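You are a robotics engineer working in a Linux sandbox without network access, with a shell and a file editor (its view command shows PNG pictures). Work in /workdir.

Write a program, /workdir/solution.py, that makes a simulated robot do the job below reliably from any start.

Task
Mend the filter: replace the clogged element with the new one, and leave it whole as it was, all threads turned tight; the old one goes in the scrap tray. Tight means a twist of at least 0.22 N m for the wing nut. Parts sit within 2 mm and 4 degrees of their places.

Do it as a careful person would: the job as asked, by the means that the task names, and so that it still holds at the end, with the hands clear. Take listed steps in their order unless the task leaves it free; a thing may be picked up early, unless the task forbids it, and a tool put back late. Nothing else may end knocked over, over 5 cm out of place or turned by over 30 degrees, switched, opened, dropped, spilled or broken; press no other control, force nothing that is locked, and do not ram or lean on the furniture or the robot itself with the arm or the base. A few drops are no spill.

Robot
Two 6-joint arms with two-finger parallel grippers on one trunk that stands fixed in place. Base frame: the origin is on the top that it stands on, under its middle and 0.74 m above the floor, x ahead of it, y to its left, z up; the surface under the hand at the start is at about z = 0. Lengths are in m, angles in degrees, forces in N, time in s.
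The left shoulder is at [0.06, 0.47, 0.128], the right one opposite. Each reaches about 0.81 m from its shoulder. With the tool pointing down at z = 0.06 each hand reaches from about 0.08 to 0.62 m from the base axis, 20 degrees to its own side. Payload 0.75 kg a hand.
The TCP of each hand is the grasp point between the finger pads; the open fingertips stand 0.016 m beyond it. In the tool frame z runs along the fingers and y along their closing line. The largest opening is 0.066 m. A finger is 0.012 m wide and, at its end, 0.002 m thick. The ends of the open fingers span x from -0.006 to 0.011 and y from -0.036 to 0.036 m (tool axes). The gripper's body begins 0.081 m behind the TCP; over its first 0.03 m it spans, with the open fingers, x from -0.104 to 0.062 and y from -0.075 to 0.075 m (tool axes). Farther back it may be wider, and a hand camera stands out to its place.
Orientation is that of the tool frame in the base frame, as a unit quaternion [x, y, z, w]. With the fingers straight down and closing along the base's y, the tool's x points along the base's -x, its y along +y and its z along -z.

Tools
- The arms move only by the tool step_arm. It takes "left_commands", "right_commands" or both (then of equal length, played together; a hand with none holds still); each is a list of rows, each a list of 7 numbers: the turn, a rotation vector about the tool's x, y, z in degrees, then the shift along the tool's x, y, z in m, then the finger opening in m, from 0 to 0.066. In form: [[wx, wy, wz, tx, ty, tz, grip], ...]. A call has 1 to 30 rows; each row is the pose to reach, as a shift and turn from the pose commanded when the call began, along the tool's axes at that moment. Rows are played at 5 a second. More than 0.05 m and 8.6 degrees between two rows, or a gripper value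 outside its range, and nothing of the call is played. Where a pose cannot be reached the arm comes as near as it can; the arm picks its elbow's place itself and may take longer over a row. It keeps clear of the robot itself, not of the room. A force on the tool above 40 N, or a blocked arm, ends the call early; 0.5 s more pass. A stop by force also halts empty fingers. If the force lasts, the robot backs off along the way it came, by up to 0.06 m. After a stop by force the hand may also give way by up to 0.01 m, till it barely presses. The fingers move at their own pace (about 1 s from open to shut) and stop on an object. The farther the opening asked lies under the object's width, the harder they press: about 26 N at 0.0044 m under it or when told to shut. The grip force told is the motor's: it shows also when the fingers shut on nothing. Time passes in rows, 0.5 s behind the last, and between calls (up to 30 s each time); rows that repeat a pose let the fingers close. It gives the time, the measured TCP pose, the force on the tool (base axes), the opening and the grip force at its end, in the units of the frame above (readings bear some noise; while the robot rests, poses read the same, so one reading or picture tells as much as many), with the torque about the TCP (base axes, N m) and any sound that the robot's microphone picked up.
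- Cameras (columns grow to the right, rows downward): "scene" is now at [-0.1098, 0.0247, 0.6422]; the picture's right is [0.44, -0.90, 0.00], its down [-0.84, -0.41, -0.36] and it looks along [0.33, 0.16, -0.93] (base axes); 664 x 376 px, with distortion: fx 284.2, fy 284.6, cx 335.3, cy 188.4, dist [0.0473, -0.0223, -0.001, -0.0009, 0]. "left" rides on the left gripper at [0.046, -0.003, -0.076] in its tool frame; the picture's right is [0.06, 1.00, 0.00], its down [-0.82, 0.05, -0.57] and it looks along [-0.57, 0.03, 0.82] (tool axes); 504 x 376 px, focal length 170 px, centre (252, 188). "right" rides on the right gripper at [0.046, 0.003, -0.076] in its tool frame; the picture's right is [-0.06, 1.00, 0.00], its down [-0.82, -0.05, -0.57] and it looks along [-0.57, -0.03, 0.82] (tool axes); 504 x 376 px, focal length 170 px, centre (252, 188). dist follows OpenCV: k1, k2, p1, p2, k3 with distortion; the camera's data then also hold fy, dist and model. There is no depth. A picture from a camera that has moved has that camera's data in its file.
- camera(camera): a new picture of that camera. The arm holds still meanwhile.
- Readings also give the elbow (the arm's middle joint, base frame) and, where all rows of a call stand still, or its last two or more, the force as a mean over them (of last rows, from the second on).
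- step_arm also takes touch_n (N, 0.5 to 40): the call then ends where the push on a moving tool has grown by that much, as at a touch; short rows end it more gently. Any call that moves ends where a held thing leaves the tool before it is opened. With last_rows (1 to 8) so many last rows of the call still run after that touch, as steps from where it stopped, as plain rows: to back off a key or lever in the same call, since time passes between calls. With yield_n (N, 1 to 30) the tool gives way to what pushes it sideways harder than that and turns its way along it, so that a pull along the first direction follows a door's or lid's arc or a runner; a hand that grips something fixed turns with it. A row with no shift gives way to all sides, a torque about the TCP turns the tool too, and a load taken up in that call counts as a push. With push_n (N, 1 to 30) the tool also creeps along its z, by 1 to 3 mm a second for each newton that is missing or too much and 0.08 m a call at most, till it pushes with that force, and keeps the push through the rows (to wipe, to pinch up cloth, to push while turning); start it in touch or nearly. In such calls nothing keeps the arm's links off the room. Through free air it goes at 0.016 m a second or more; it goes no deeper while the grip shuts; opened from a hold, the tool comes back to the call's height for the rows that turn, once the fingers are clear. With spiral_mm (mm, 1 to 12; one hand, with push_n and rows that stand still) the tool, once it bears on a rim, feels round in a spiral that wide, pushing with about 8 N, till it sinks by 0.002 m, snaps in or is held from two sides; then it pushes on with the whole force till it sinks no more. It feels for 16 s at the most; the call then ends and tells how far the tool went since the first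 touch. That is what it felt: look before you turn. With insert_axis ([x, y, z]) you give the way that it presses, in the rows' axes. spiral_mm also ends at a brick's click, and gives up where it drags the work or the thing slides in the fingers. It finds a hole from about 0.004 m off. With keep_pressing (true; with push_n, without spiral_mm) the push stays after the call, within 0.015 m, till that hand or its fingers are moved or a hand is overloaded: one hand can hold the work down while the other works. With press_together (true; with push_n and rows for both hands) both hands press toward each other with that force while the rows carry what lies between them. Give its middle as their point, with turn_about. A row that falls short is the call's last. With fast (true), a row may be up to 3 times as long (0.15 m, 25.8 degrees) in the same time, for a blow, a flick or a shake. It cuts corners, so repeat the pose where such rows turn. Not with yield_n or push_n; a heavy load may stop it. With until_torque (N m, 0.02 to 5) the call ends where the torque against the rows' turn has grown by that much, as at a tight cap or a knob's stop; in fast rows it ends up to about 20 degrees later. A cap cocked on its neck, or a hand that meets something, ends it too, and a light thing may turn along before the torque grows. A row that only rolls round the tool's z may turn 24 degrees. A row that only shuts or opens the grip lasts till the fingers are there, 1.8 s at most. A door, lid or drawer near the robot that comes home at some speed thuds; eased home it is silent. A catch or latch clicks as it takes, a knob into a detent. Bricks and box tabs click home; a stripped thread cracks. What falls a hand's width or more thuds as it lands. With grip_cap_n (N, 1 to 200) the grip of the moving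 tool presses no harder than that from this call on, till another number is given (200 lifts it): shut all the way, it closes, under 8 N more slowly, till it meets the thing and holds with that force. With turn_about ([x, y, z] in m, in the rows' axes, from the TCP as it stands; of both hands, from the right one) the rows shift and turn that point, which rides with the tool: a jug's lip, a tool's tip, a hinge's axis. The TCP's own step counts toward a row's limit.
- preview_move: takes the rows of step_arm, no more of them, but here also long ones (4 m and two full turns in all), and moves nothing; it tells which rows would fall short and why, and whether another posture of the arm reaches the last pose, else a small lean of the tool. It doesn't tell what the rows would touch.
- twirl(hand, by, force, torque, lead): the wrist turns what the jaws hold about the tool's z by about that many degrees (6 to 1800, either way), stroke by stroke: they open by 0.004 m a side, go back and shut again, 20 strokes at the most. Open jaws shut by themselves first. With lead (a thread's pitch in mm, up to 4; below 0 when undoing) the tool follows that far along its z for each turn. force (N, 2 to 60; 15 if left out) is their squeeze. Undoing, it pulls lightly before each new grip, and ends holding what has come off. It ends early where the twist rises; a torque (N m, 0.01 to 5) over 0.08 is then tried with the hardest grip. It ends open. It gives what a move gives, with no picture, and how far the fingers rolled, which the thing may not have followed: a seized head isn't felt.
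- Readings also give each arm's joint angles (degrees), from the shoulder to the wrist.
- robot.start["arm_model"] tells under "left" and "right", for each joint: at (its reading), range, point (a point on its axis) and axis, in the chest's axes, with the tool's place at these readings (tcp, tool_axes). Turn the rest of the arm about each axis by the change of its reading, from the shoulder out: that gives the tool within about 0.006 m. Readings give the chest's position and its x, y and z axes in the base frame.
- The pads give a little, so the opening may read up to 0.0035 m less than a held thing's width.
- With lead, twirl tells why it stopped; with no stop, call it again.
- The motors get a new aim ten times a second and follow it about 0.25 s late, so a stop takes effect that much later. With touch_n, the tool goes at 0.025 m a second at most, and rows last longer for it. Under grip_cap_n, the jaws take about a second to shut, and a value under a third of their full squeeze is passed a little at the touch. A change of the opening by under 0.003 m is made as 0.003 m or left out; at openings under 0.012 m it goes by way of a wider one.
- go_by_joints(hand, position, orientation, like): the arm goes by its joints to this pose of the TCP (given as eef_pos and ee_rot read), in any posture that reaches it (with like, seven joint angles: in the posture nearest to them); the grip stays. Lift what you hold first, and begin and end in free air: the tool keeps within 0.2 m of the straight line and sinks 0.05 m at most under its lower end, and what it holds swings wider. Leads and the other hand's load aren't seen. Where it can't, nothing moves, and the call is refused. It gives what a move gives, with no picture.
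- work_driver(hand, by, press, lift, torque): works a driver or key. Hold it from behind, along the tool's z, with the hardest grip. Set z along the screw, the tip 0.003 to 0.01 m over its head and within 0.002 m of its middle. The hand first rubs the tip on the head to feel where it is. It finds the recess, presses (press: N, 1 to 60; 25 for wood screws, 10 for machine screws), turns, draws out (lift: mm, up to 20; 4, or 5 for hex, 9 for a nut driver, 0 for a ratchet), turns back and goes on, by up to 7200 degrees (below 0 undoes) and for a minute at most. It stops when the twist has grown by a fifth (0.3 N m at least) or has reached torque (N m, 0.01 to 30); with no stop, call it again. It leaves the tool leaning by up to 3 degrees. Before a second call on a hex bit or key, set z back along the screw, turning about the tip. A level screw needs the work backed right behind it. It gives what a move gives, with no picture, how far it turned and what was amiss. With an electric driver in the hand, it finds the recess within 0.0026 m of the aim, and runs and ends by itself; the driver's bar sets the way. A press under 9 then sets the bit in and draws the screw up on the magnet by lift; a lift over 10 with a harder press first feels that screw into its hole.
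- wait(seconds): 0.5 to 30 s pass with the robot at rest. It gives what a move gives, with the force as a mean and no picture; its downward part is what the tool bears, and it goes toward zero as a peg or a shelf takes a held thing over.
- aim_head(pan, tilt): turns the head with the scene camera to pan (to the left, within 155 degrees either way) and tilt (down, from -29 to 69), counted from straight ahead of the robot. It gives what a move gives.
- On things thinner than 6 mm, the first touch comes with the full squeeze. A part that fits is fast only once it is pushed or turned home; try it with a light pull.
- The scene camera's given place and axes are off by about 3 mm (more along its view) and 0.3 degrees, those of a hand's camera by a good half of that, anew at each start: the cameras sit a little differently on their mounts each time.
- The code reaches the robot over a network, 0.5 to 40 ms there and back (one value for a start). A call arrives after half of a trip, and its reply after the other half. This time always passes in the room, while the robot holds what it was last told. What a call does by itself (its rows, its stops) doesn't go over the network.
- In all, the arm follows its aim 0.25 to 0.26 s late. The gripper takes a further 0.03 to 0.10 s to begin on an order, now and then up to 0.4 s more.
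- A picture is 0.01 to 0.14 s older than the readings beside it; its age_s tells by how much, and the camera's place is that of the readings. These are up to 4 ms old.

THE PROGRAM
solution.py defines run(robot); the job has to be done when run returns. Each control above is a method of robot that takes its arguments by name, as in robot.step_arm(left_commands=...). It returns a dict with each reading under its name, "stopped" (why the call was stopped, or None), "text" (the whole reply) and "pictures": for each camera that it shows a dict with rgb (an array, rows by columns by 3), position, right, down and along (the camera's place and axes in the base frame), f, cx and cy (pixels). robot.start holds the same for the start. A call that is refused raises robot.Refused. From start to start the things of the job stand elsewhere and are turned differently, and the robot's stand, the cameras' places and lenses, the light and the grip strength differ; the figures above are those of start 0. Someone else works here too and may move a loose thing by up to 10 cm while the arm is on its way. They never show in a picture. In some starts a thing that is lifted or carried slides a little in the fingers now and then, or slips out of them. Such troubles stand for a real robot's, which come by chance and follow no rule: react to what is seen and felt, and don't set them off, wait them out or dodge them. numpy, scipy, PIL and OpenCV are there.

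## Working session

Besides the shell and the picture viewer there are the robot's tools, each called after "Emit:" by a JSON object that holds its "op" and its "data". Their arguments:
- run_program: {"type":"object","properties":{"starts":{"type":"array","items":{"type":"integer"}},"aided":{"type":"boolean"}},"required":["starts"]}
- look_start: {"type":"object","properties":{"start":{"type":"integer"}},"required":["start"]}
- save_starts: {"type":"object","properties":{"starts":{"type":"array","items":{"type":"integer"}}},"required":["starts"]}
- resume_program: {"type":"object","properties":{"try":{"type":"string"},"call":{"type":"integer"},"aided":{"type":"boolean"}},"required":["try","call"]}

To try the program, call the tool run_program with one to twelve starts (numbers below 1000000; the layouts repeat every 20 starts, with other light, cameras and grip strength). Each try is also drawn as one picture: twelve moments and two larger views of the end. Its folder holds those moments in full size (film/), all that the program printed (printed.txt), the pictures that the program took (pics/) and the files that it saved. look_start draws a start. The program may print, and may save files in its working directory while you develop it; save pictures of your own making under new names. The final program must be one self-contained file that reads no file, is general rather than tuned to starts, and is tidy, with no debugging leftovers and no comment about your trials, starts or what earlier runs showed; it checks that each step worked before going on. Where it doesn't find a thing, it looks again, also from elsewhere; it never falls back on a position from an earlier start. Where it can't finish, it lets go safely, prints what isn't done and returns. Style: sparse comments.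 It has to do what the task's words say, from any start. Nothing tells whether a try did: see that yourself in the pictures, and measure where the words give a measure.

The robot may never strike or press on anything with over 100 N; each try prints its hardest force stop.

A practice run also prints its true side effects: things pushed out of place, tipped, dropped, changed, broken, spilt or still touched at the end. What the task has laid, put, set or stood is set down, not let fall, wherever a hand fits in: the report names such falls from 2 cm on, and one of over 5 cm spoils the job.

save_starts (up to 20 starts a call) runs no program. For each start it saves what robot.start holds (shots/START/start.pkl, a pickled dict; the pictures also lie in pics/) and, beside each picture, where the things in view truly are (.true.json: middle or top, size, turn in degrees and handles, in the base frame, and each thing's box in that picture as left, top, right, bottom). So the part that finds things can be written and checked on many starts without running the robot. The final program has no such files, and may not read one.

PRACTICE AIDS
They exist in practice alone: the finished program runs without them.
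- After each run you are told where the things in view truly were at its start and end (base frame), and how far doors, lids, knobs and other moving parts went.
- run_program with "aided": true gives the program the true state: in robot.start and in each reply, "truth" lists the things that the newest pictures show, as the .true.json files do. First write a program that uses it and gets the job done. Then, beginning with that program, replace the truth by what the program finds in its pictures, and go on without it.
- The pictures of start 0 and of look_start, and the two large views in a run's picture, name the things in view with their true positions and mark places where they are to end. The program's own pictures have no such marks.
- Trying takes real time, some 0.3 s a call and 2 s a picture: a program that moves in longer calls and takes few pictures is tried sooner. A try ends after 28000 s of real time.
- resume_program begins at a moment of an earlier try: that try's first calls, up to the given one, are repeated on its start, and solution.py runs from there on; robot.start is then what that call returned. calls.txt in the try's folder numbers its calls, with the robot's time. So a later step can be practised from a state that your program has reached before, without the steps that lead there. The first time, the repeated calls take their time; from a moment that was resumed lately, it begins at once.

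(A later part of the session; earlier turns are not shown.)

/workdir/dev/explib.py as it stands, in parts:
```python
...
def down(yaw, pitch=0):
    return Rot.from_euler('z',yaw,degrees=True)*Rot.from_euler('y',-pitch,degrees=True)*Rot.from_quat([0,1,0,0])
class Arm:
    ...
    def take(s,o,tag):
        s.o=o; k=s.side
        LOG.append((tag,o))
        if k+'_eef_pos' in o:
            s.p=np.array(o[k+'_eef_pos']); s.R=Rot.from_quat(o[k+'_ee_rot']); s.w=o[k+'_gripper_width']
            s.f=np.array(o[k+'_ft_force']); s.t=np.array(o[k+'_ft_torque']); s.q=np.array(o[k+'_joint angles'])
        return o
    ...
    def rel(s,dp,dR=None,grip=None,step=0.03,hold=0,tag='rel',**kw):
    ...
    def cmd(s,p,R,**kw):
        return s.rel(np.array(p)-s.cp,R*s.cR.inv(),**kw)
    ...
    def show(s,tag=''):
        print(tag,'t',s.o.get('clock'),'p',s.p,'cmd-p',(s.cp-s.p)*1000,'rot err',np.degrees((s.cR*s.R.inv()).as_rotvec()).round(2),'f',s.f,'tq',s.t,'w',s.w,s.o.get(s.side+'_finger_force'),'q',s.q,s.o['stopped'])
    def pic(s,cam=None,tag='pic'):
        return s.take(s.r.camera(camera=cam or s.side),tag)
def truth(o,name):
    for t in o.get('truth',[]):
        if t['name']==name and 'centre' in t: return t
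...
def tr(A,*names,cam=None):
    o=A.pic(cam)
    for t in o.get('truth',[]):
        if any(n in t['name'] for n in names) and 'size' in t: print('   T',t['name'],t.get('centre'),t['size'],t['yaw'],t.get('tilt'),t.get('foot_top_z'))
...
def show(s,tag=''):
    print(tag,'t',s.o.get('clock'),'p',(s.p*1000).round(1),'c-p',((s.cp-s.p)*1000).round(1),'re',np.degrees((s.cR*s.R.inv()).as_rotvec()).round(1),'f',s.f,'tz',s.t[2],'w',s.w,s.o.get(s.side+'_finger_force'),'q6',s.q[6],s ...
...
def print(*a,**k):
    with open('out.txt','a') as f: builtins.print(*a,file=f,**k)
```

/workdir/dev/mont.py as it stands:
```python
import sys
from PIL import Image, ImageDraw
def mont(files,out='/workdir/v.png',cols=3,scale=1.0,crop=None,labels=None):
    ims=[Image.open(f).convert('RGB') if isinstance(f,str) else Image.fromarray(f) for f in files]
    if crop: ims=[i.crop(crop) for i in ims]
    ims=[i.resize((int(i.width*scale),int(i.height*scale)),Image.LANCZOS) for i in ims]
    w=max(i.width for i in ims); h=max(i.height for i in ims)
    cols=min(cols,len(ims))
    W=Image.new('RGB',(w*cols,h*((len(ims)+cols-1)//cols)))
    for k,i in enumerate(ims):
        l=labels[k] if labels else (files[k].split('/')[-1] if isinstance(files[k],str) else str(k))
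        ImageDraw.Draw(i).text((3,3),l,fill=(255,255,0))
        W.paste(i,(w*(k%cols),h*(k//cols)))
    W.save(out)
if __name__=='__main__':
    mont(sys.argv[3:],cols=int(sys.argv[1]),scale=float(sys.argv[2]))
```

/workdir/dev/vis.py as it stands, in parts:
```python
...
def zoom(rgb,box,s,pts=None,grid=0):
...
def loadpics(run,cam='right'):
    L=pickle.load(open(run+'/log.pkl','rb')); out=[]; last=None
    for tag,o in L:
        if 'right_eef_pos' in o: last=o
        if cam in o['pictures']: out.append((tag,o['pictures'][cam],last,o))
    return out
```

```bash
cd /workdir; grep -v -E 'leaflet|probe|copper|tray' $(./last)/out.txt; ls $(./last)/pics/*.png | wc -l
```

```text
low t 97.0 p [ 303.2 -309.2   48.9] c-p [-3.2 -0.8 -3.9] re [-0.4  0.6  0.3] f [1.3 0.  2.5] tz -0.01 w 0.0167 33.2 q6 -56.3 
   T wing nut [0.302, -0.31, 0.037] [0.042, 0.018, 0.02] 75.0 3 [0.026, 0.048]
   # stopped in row 9 (right hand): the force on the tool changed by as much as was asked; the commanded pose now lies on the row's line, as far along as the tool got
touch t 99.4 p [ 303.1 -309.3   22.1] c-p [ -3.1  -0.7 -17.1] re [-0.3  0.3  0.3] f [ 1.  -0.1 -1.1] tz 0.02 w 0.0167 32.1 q6 -56.3 stopped in row 9 (right hand): the force on the tool changed by as much as was asked; the commanded pose now lies on the row's line, as far along as the tool got
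   T wing nut [0.302, -0.31, 0.01] [0.042, 0.018, 0.02] 75.0 0 [0.0, 0.02]
open t 100.5 p [ 301.3 -310.4   22.1] c-p [ -1.3   0.4 -17.1] re [ 0.1 -0.1  0.2] f [ 0.8 -0.1 -1.9] tz -0.05 w 0.0397 0.0 q6 -56.3 
   T wing nut [0.302, -0.31, 0.01] [0.042, 0.018, 0.02] 75.0 0 [0.0, 0.02]
   T wing nut [0.302, -0.31, 0.01] [0.042, 0.018, 0.02] 75.0 0 [0.0, 0.02]
above t 104.0 p [ 309.3 -169.8  168. ] c-p [1.7 2.8 2. ] re [ 0.3 -0.2  0.2] f [-4.9 -7.2 -3.4] tz 0.05 w 0.0657 0.0 q6 -39.5 
above t 105.4 p [ 312.5 -166.4  132.9] c-p [-1.5 -0.6 -2.9] re [-0.2  0.4  0.2] f [1.  0.4 2.8] tz 0.03 w 0.0657 0.1 q6 -39.5 
around t 106.7 p [ 312.4 -167.    98.7] c-p [-1.4  0.  -3.7] re [-0.2  0.4  0.2] f [1.  1.1 4.2] tz 0.02 w 0.0657 0.1 q6 -39.5 
shut t 108.2 p [ 311.4 -166.6   97.8] c-p [-0.4 -0.4 -2.8] re [-0.1  0.6  0.2] f [1.9 1.8 6. ] tz -0.03 w 0.0555 33.0 q6 -39.3 
   T filter cover [0.31, -0.17, 0.067] [0.056, 0.056, 0.078] -90.0 0 [0.028, 0.106]
up t 109.3 p [ 308.9 -169.4  111.9] c-p [ 2.1  2.4 11.1] re [ 1.2 -0.7  0.2] f [ 1.9  0.2 -6.6] tz 0.02 w 0.0555 32.8 q6 -39.3 
   T new element [0.249, 0.005, 0.028] [0.042, 0.042, 0.056] 33.0 0 [0.0, 0.056]
   T element collar [0.31, -0.17, 0.095] [0.034, 0.034, 0.01] -90.0 0 [0.09, 0.1]
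   T filter cover [0.307, -0.173, 0.081] [0.056, 0.056, 0.078] -90.0 1 [0.041, 0.121]
up t 110.5 p [ 309.1 -169.   138.7] c-p [ 1.9  2.  12.3] re [ 1.3 -0.8  0.2] f [ 1.   0.9 -6.2] tz 0.0 w 0.0555 32.6 q6 -39.3 
   T new element [0.249, 0.005, 0.028] [0.042, 0.042, 0.056] 33.0 0 [0.0, 0.056]
   T filter cover [0.307, -0.172, 0.108] [0.056, 0.056, 0.078] -90.0 2 [0.068, 0.148]
up t 111.6 p [ 309.1 -168.6  166.9] c-p [ 1.9  1.6 12.1] re [ 1.5 -0.8  0.2] f [-0.5 -0.2 -6.5] tz -0.02 w 0.0555 32.6 q6 -39.3 
   T new element [0.249, 0.005, 0.028] [0.042, 0.042, 0.056] 33.0 0 [0.0, 0.056]
   T filter cover [0.307, -0.173, 0.136] [0.056, 0.056, 0.078] -90.0 2 [0.096, 0.176]
up t 112.8 p [ 309.5 -167.7  195.4] c-p [ 1.5  0.7 11.6] re [ 1.5 -0.8  0.2] f [-1.4  0.5 -6.2] tz -0.02 w 0.0555 33.0 q6 -39.3 
   T new element [0.249, 0.005, 0.028] [0.042, 0.042, 0.056] 33.0 0 [0.0, 0.056]
   T filter cover [0.307, -0.172, 0.165] [0.056, 0.056, 0.078] -89.0 2 [0.125, 0.205]
   T clogged element [0.31, -0.17, 0.062] [0.042, 0.042, 0.056] -90.0 0 [0.034, 0.09]
   T new element [0.249, 0.005, 0.028] [0.042, 0.042, 0.056] 33.0 0 [0.0, 0.056]
   T element collar [0.31, -0.17, 0.095] [0.034, 0.034, 0.01] -90.0 0 [0.09, 0.1]
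   T filter cover [0.217, -0.289, 0.178] [0.056, 0.056, 0.078] -89.0 1 [0.138, 0.217]
   T wing nut [0.302, -0.31, 0.01] [0.042, 0.018, 0.02] 75.0 0 [0.0, 0.02]
   T clogged element [0.31, -0.17, 0.062] [0.042, 0.042, 0.056] -90.0 0 [0.034, 0.09]
low t 116.3 p [ 221.  -287.9   97.7] c-p [-1.  -2.1 -2.7] re [-0.3  0.6  0.2] f [0.9 1.8 1.8] tz -0.01 w 0.0555 32.8 q6 -41.0 
   T filter cover [0.219, -0.289, 0.066] [0.056, 0.056, 0.078] -90.0 1 [0.026, 0.105]
   # stopped in row 10 (right hand): the force on the tool changed by as much as was asked; the commanded pose now lies on the row's line, as far along as the tool got
touch t 118.8 p [ 221.  -287.6   70.9] c-p [ -1.   -2.4 -20.9] re [-0.6  0.7  0.2] f [ 1.5  1.3 -1. ] tz -0.03 w 0.0552 32.9 q6 -41.1 stopped in row 10 (right hand): the force on the tool changed by as much as was asked; the commanded pose now lies on the row's line, as far along as the tool got
   T filter cover [0.219, -0.289, 0.039] [0.056, 0.056, 0.078] -90.0 0 [0.0, 0.078]
open t 119.7 p [ 219.2 -289.9   70.8] c-p [  0.8  -0.1 -20.8] re [0.  0.  0.1] f [-1.7 -0.2  0.1] tz -0.07 w 0.066 0.0 q6 -41.2 
   T filter cover [0.219, -0.289, 0.039] [0.056, 0.056, 0.078] -90.0 0 [0.0, 0.078]
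   T filter cover [0.219, -0.289, 0.039] [0.056, 0.056, 0.078] -90.0 0 [0.0, 0.078]
above t 123.2 p [ 309.8 -170.4  168.8] c-p [1.2 3.4 1.2] re [ 0.4 -0.2  0.2] f [-5.1 -6.6 -2.4] tz 0.09 w 0.066 0.0 q6 -39.6 
   T new element [0.249, 0.005, 0.028] [0.042, 0.042, 0.056] 33.0 0 [0.0, 0.056]
   T element collar [0.31, -0.17, 0.095] [0.034, 0.034, 0.01] -90.0 0 [0.09, 0.1]
   T filter cover [0.219, -0.289, 0.039] [0.056, 0.056, 0.078] -90.0 0 [0.0, 0.078]
   T wing nut [0.302, -0.31, 0.01] [0.042, 0.018, 0.02] 75.0 0 [0.0, 0.02]
   T clogged element [0.31, -0.17, 0.062] [0.042, 0.042, 0.056] -90.0 0 [0.034, 0.09]
above t 124.6 p [ 312.7 -167.3  138.5] c-p [-1.7  0.3 -3.5] re [-0.2  0.4  0.2] f [2.3 0.2 2.3] tz 0.03 w 0.066 0.1 q6 -39.6 
side t 127.1 p [ 270.3 -228.7  119.7] c-p [-0.3 -1.3  0.3] re [ 0.3  0.1 -0.2] f [3.9 5.3 1.4] tz 0.03 w 0.066 0.0 q6 -42.5 
23
```

```bash
cd /workdir; ./py - <<'EOF'
from vis import *
P=loadpics('runs/005_start4')
print(len(P))
mont([P[i][1]['rgb'] for i in [1,2,5,9,13,14,18,20,21]],cols=3,scale=2,crop=(110,30,400,290))
EOF
```

```text
22
```

View /workdir/v.png

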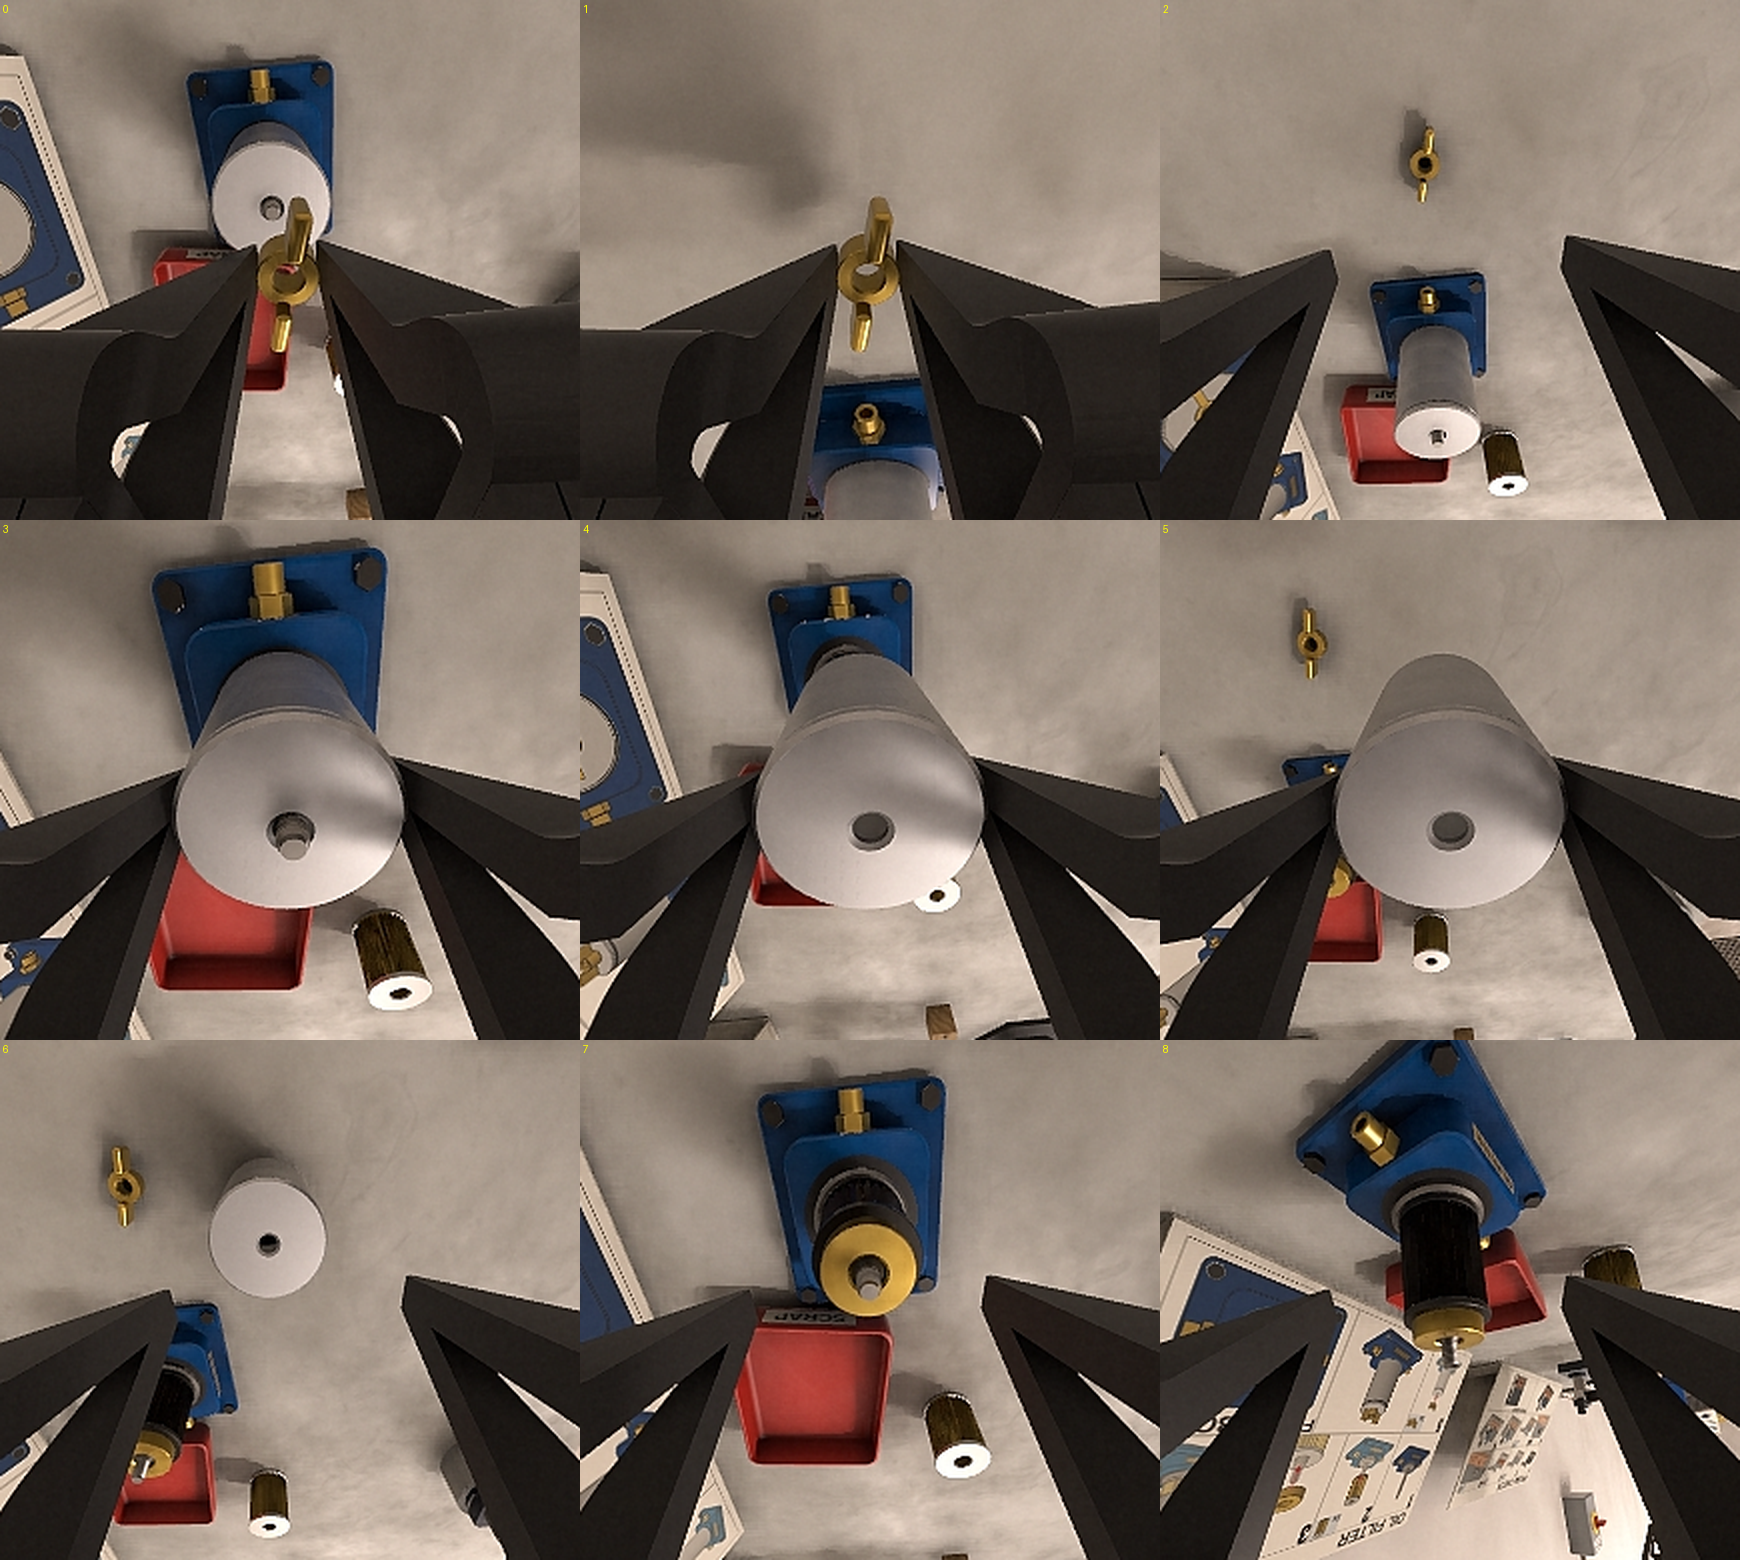

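```bash
cd /workdir; cat > dev/e4.py <<'EOF'
def main(robot):
    A=Arm(robot,'right'); A.grip=.056
    c=np.array([.311,-.167]); R=down(90)
    A.cp=np.array([*c,.17]); A.cR=R
    A.cmd([*c,.104],R,hold=2); A.show('around'); A.pic()
    A.rel(np.zeros(3),grip=0); A.show('shut'); tr(A,'coll')
    A.rel([0,0,.06],step=.01); A.show('up'); tr(A,'coll')
    A.cmd([.36,-.29,.16],R)
    A.cmd([.36,-.29,.03],R,hold=2); A.show('low'); tr(A,'coll')
    o=A.cmd([.36,-.29,-.005],R,touch_n=4,step=.004); A.show('touch'); tr(A,'coll')
    A.cp=A.p.copy()
    A.rel(np.zeros(3),grip=.056)
    A.cmd([.36,-.29,.07],R,grip=.066); tr(A,'coll')
    A.cmd([.36,-.29,.17],R)
    A.cmd([*c,.15],R,hold=2); A.pic()
    A.cmd([*c,.08],R,hold=2); A.show('around'); A.pic()
    A.rel(np.zeros(3),grip=0); A.show('shut'); tr(A,'clog')
    A.rel([0,0,.11],step=.01); A.show('up'); tr(A,'clog')
    A.cmd([.359,-.045,.19],R); tr(A,'clog')
    A.cmd([.359,-.045,.07],R,hold=2); A.show('low'); tr(A,'clog')
    o=A.cmd([.359,-.045,.03],R,touch_n=4,step=.004); A.show('touch'); tr(A,'clog')
    A.cp=A.p.copy()
    A.rel(np.zeros(3),grip=.06)
    A.cmd([.359,-.045,.17],R,grip=.066); tr(A,'clog')
    A.cmd([*c,.17],R,hold=2); A.pic()
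    A.cmd([*c,.14],R,hold=2); A.pic()
    A.cmd([*c,.14],down(0),hold=2); A.pic()
    A.cmd([c[0]-.04,c[1]-.05,0.14],down(60,30),hold=2); A.pic()
    A.cmd([c[0]-.06,c[1]-.02,0.13],down(20,30),hold=2); A.pic()
    A.cmd([*c,.17],R,hold=2)
    n=np.array([.249,.005])+[.001,.003]
    A.cmd([*n,.17],R,hold=2); A.show('new'); A.pic()
    A.cmd([*n,.09],R,hold=2); A.show('new'); A.pic()
    A.cmd([*n,.046],R,hold=2); A.show('new'); A.pic()
    A.rel(np.zeros(3),grip=0); A.show('shut'); tr(A,'new')
    A.cmd([*n,.19],R,hold=2); tr(A,'new')
    A.cmd([*c,.19],R,hold=2); A.show('over'); tr(A,'new')
    A.cmd([*c,.17],R,hold=2); A.show('over'); tr(A,'new')
EOF
cat dev/explib.py dev/e4.py > solution.py
```

```text
(no output)
```

Emit:
{"op": "resume_program", "data": {"try": "005_start4", "call": 114, "aided": true}}

```text
start 4: the program ran to its end; ended at 186 s after 57 calls; force stops 0; side effects: filter element is still touched; picture: runs/006_start4/film.png
truly, at the start (base frame, m): new element middle [0.249, 0.005, 0.028], turned 33.0 degrees; filter cover middle [0.31, -0.17, 0.067], turned -90.0 degrees; wing nut middle [0.31, -0.17, 0.116], turned -90.0 degrees; scrap tray top [0.359, -0.039, 0.004], turned -8.0 degrees; swing arm middle [0.373, 0.397, 0.08], turned to 80.0 degrees (shut 0.0, open 80.0); probe slide middle [0.359, 0.382, 0.079], slid to 0.0 (shut 0.0, open 0.042); gauging probe middle [0.22, 0.32, 0.066], turned -90.0 degrees; probe leaflet middle [0.569, 0.49, 0.133], turned -90.0 degrees; copper test workpiece middle [0.31, 0.68, 0.008], turned -90.0 degrees; scrap tray middle [0.359, -0.039, 0.015], turned -8.0 degrees; filter leaflet middle [0.56, -0.039, 0.133], turned -95.0 degrees
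truly, at the end (base frame, m): new element middle [0.308, -0.17, 0.145], turned 33.0 degrees; element collar middle [0.36, -0.292, 0.005], turned -91.0 degrees; filter cover middle [0.219, -0.289, 0.039], turned -90.0 degrees; wing nut middle [0.302, -0.31, 0.01], turned 75.0 degrees; clogged element middle [0.362, -0.049, 0.032], turned -90.0 degrees; scrap tray top [0.359, -0.039, 0.004], turned -8.0 degrees; scrap tray middle [0.359, -0.039, 0.015], turned -8.0 degrees; swing arm middle [0.373, 0.397, 0.08], turned to 80.0 degrees (shut 0.0, open 80.0); probe slide middle [0.359, 0.382, 0.079], slid to 0.0 (shut 0.0, open 0.042); filter leaflet middle [0.56, -0.039, 0.133], turned -95.0 degrees; gauging probe middle [0.22, 0.32, 0.066], turned -90.0 degrees; probe leaflet middle [0.569, 0.49, 0.133], turned -90.0 degrees; copper test workpiece middle [0.31, 0.68, 0.008], turned -90.0 degrees
truly, parts that move: swing arm turns from 0 (shut) to 80 (open) degrees: 80 at the start, 80 to 80 on the way, 80 at the end; probe slide slides from 0 (shut) to 42 (open) mm: 0 at the start, 0 to 0 on the way, 0 at the end
```

```bash
cd /workdir; cut -c1-150 $(./last)/out.txt; tail -2 runs/005_start4/calls.txt;  tail -1 $(./last)/calls.txt
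```

```text
around t 131.3 p [ 313.  -167.2  107. ] c-p [-2.   0.2 -3. ] re [-0.2  0.5  0.3] f [1.5 0.5 3.3] tz -0.05 w 0.0561 0.1 q6 -39.3 
shut t 132.4 p [ 311.6 -166.4  106.3] c-p [-0.6 -0.6 -2.3] re [-0.2  0.4 -0. ] f [0.6 1.8 6.5] tz 0.04 w 0.0329 32.5 q6 -39.5 
   T element collar [0.31, -0.17, 0.095] [0.034, 0.034, 0.01] -90.0 0 [0.09, 0.1]
up t 134.2 p [ 309.3 -168.2  153.1] c-p [ 1.7  1.2 10.9] re [ 1.2 -0.7 -0. ] f [ 0.5  0.4 -6.2] tz 0.02 w 0.0329 33.4 q6 -39.5 
   T element collar [0.307, -0.172, 0.142] [0.034, 0.034, 0.01] -90.0 2 [0.136, 0.148]
low t 137.7 p [ 362.  -289.1   33.3] c-p [-2.  -0.9 -3.3] re [-0.4  0.6  0.3] f [1.2 1.  1.8] tz -0.03 w 0.0329 33.2 q6 -58.8 
   T element collar [0.361, -0.291, 0.021] [0.034, 0.034, 0.01] -91.0 1 [0.015, 0.026]
touch t 139.5 p [ 360.8 -289.7   17.5] c-p [ -0.8  -0.3 -22.5] re [-0.3  0.2  0.3] f [-0.9 -0.4 -0.3] tz -0.05 w 0.0325 32.6 q6 -58.9 stopped in row 7
   T element collar [0.36, -0.292, 0.005] [0.034, 0.034, 0.01] -91.0 1 [0.0, 0.011]
   T element collar [0.36, -0.292, 0.005] [0.034, 0.034, 0.01] -91.0 0 [0.0, 0.01]
around t 146.4 p [ 312.4 -167.6   83. ] c-p [-1.4  0.6 -3. ] re [-0.3  0.3  0.2] f [1.4 1.2 3.1] tz 0.02 w 0.0657 0.1 q6 -39.8 
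shut t 148.1 p [ 311.3 -167.2   83. ] c-p [-0.3  0.2 -3. ] re [-0.1  0.2  0.2] f [0.8 2.3 5.8] tz -0.03 w 0.0397 32.9 q6 -39.4 
   T clogged element [0.31, -0.17, 0.062] [0.042, 0.042, 0.056] -90.0 0 [0.034, 0.09]
up t 150.8 p [ 309.2 -169.2  180.3] c-p [1.8 2.2 9.7] re [ 1.3 -0.8  0.2] f [-0.1  0.2 -4.6] tz 0.0 w 0.0397 33.2 q6 -39.5 
   T clogged element [0.307, -0.173, 0.159] [0.042, 0.042, 0.056] -89.0 1 [0.131, 0.188]
   T clogged element [0.36, -0.052, 0.168] [0.042, 0.042, 0.056] -89.0 1 [0.14, 0.196]
low t 154.3 p [361.7 -46.7  73. ] c-p [-2.7  1.7 -3. ] re [0.  0.3 0.2] f [3.1 2.  2.8] tz 0.06 w 0.0397 33.2 q6 -35.2 
   T clogged element [0.362, -0.05, 0.053] [0.042, 0.042, 0.056] -90.0 1 [0.025, 0.081]
touch t 156.5 p [362.7 -45.4  52. ] c-p [ -3.7   0.4 -22. ] re [-0.2  0.4  0.2] f [-1.6 -2.3 -0.6] tz -0.05 w 0.0397 32.6 q6 -35.2 stopped in row 8 (r
   T clogged element [0.362, -0.049, 0.032] [0.042, 0.042, 0.056] -90.0 0 [0.004, 0.06]
   T clogged element [0.362, -0.049, 0.032] [0.042, 0.042, 0.056] -90.0 0 [0.004, 0.06]
new t 176.0 p [248.7   6.  170.2] c-p [ 1.3  2.  -0.2] re [ 0.2  0.5 -0.2] f [ -5.1 -13.3  -4.6] tz 0.09 w 0.0657 0.0 q6 -21.6 
new t 177.6 p [251.2   9.8  96.7] c-p [-1.2 -1.8 -6.7] re [-0.7  0.7 -0.2] f [1.  2.6 3.4] tz 0.07 w 0.0657 0.1 q6 -21.6 
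new t 178.9 p [251.5   9.7  52.2] c-p [-1.5 -1.7 -6.2] re [-0.7  0.7 -0.2] f [0.5 1.3 2.9] tz 0.02 w 0.0657 0.0 q6 -21.5 
shut t 180.6 p [251.6   9.6  51.8] c-p [-1.6 -1.6 -5.8] re [-0.6  0.8  0.2] f [1.  3.3 6.3] tz -0.04 w 0.0394 33.2 q6 -21.3 
   T new element [0.252, 0.005, 0.028] [0.042, 0.042, 0.056] 32.0 0 [0.0, 0.056]
   T new element [0.25, 0.0, 0.16] [0.042, 0.042, 0.056] 33.0 2 [0.131, 0.188]
over t 184.9 p [ 309.3 -165.6  186.8] c-p [ 1.7 -1.4  3.2] re [0.2 0.2 0.2] f [6.7 7.7 1.5] tz -0.09 w 0.0394 32.8 q6 -39.0 
   T new element [0.308, -0.169, 0.161] [0.042, 0.042, 0.056] 33.0 1 [0.133, 0.19]
over t 186.0 p [ 309.1 -166.1  171.1] c-p [ 1.9 -0.9 -1.1] re [-0.2  0.5  0.2] f [3.4 5.4 2.5] tz -0.04 w 0.0394 32.5 q6 -39.0 
   T new element [0.308, -0.17, 0.145] [0.042, 0.042, 0.056] 33.0 0 [0.117, 0.173]
113 129.7 s step_arm
114 129.7 s camera
171 186.1 s camera
```

```bash
cd /workdir; ./py - <<'EOF'
from vis import *
P=loadpics('runs/006_start4')
print(len(P))
mont([P[i][1]['rgb'] for i in [3,6,7,10,15,16,18,19,21,22,24,26]],cols=4,scale=2,crop=(135,30,375,270))
EOF
```

```text
26Traceback (most recent call last):
  File "<stdin>", line 4, in <module>
IndexError: list index out of range
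```

View /workdir/v.png

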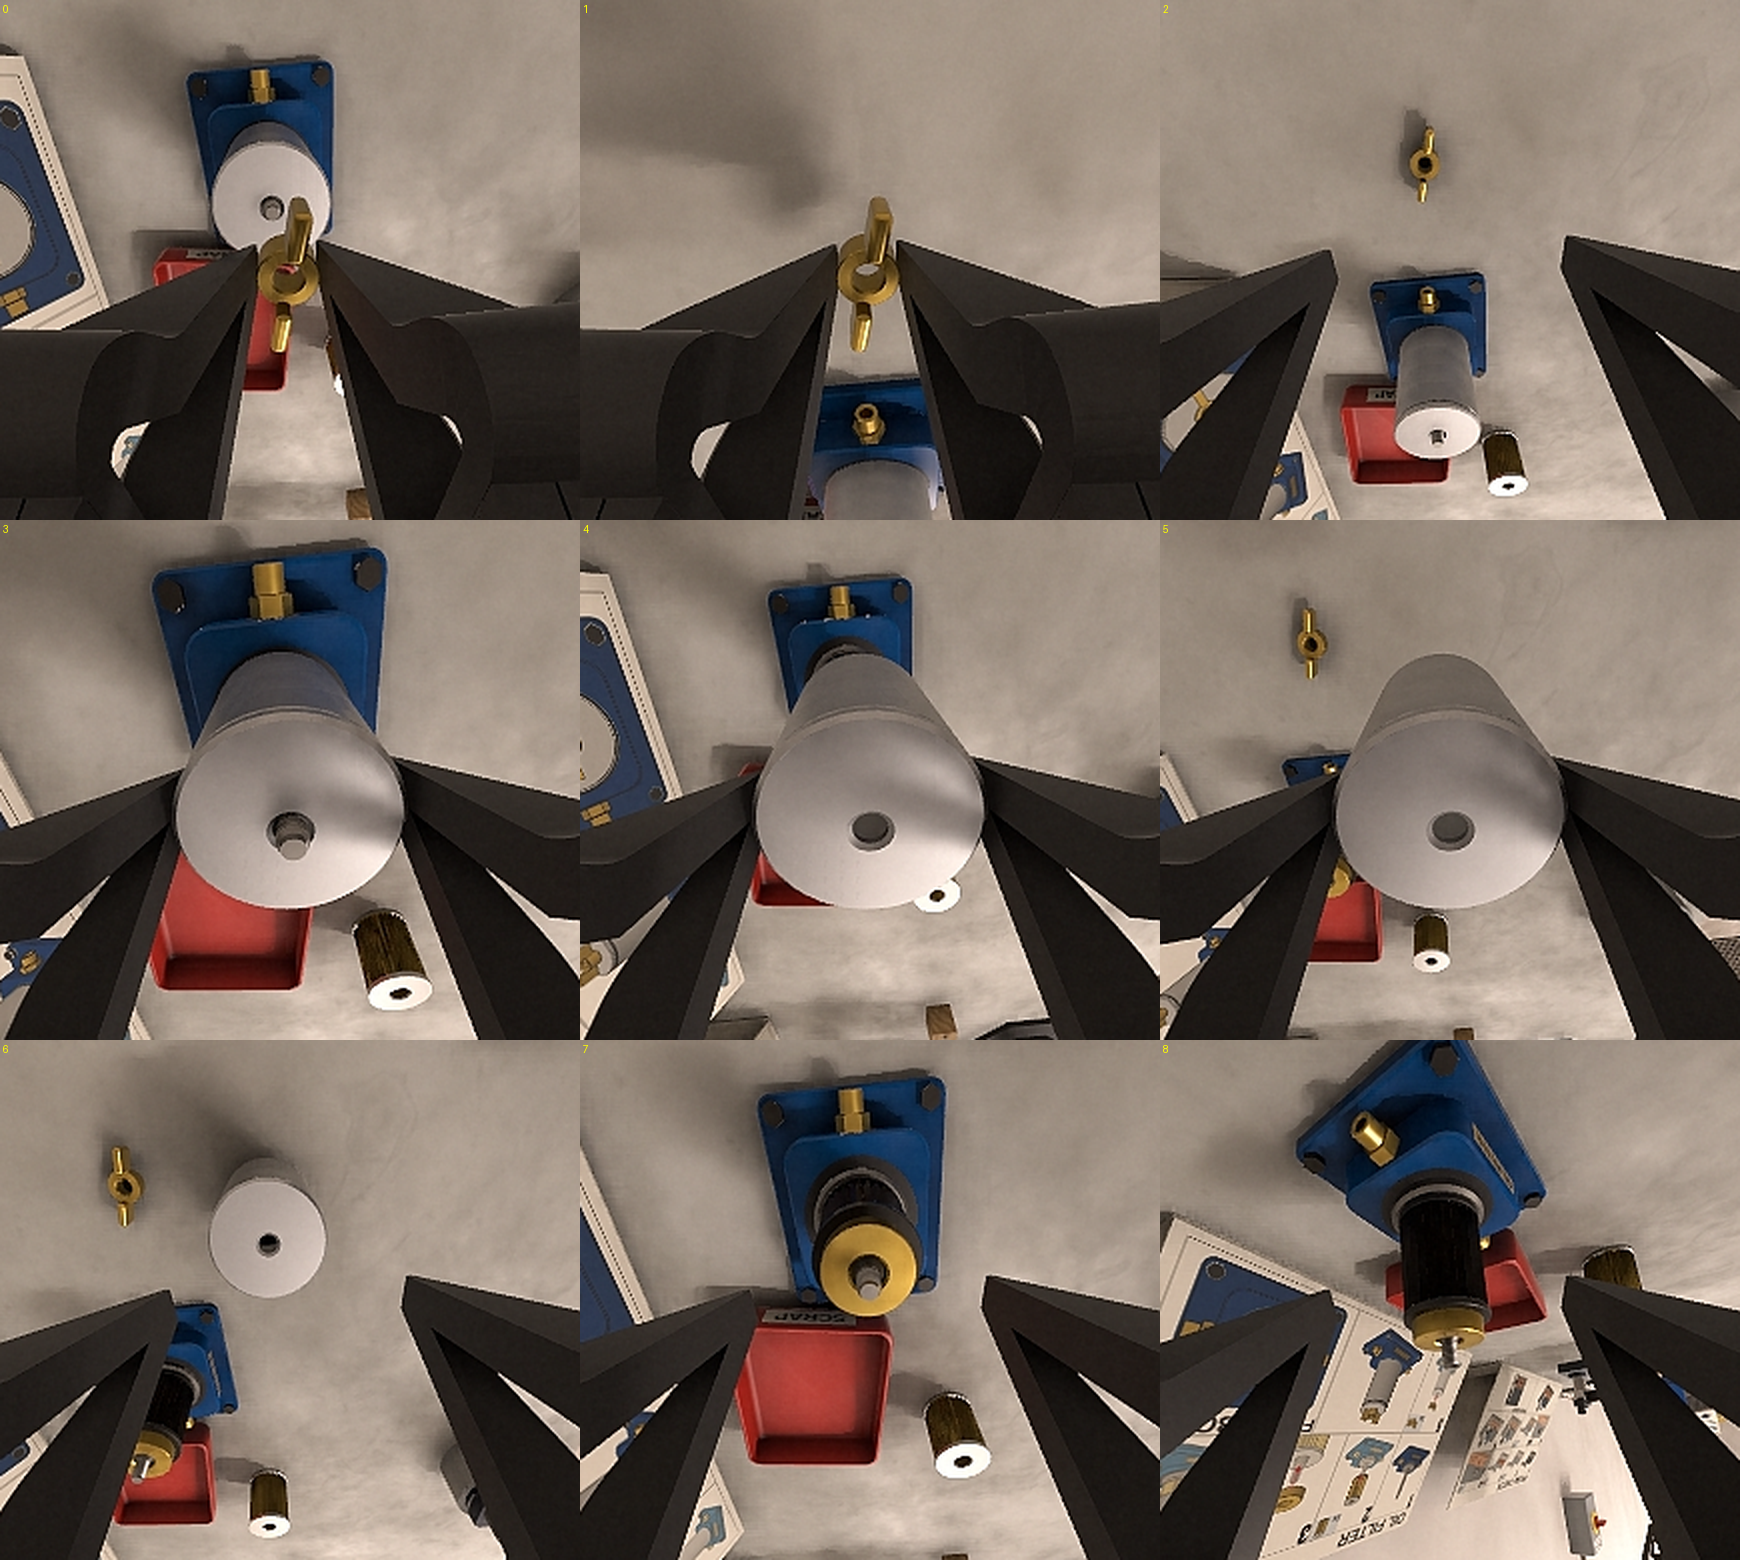

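```bash
cd /workdir; sed -i 's|^PYTHONPATH|rm -f /workdir/v.png; PYTHONPATH|' py; ./py - <<'EOF'
from vis import *
P=loadpics('runs/006_start4')
mont([P[i][1]['rgb'] for i in [3,6,7,10,15,16,18,20,22,25]],cols=5,scale=1.8,crop=(150,30,360,250))
EOF
```

```text
(no output)
```

View /workdir/v.png

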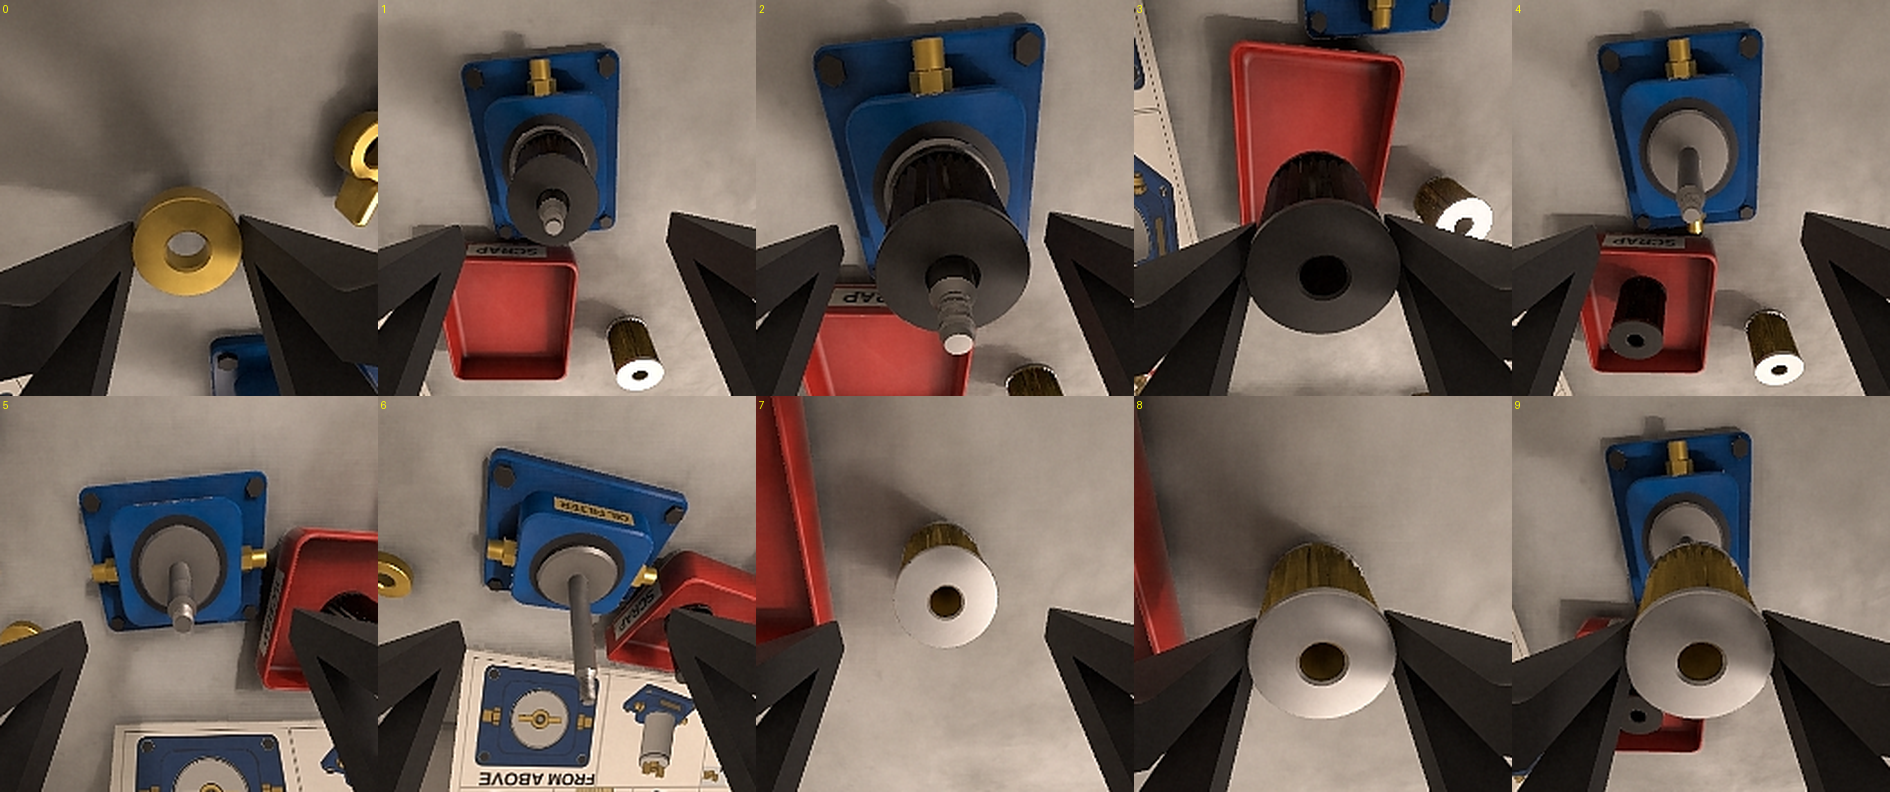

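```bash
cd /workdir; ./py - <<'EOF'
from vis import *
P5=loadpics('runs/005_start4'); P6=loadpics('runs/006_start4')
ims=[zoom(P5[9][1]['rgb'],(185,95,325,235),4,grid=10),zoom(P5[2][1]['rgb'],(205,120,305,220),5.6,grid=10),zoom(P6[7][1]['rgb'],(215,140,305,230),6.2,grid=10),
zoom(P6[17][1]['rgb'],(180,50,340,210),3.5,grid=10),zoom(P6[22][1]['rgb'],(195,100,315,220),4.66,grid=10),zoom(P6[4][1]['rgb'],(215,120,425,330),2.66,grid=20)]
mont(ims,cols=3)
EOF
```

```text
(no output)
```

View /workdir/v.png

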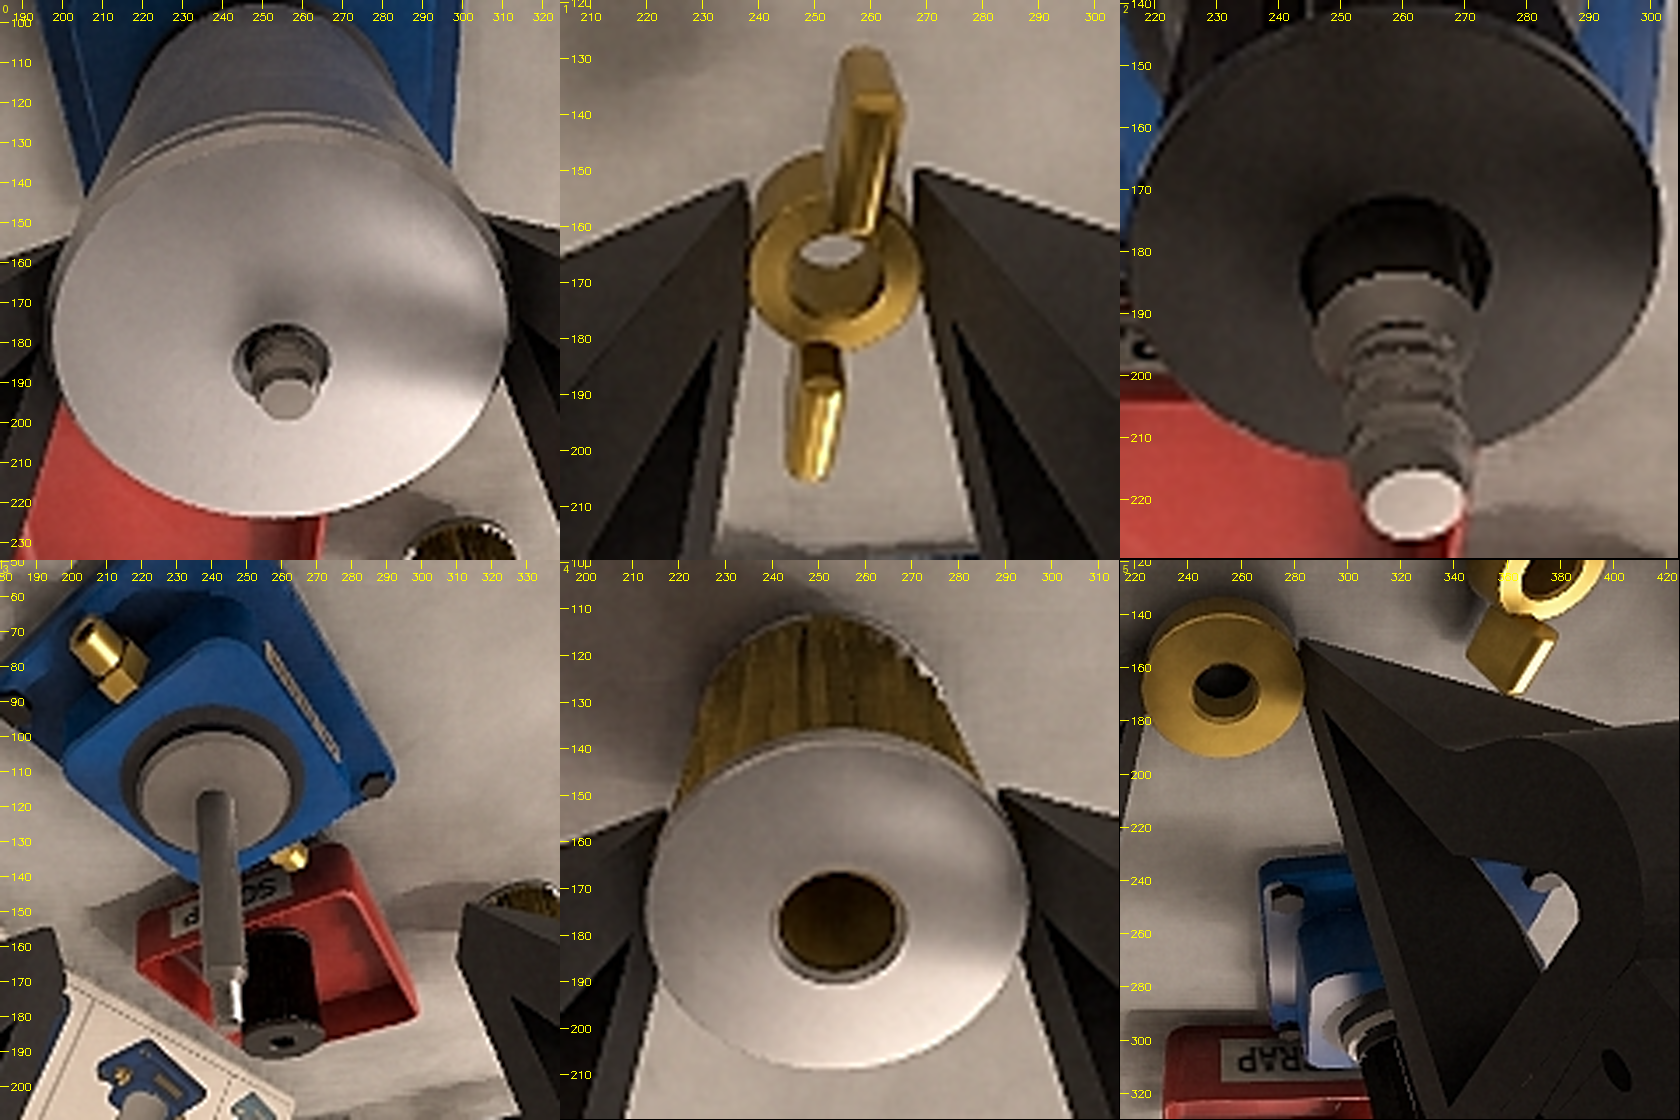

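```bash
cd /workdir; cat > dev/e5.py <<'EOF'
def main(robot):
    A=Arm(robot,'right'); B=Arm(robot,'left')
    c=np.array(truth(robot.start,'wing nut')['centre'])[:2]
    B.cmd([.28,.42,.32],down(0))
    A.cmd([.28,-.45,.3],down(0))
    A.take(robot.aim_head(pan=0,tilt=65),'head'); A.pic('scene')
    def v(dx,dy,z,yaw,pitch=0,arm=A):
        arm.cmd([c[0]+dx,c[1]+dy,z],down(yaw,pitch),hold=3); arm.pic()
    v(0,0,.25,90); v(0,0,.19,90)
    for y in [150,45,0,-60]: v(0,0,.19,y)
    v(0,0,.19,90); v(0,0,.15,90); v(0,0,.15,0)
    v(-.05,-.12,.19,60); v(-.05,-.12,.14,60)
    v(-.12,0,.19,0); v(0,.10,.19,-60); v(-.06,-.06,.19,50,25)
    v(.02,0,.22,180)
    A.rel(np.zeros(3),grip=.018); A.pic()
    A.cmd([.28,-.45,.3],down(0))
    B.cmd([c[0]-.03,c[1]+.14,.25],down(-70),hold=3); B.pic()
    B.cmd([c[0]-.03,c[1]+.12,.18],down(-70),hold=3); B.pic()
EOF
cat dev/explib.py dev/e5.py > solution.py
```

```text
(no output)
```

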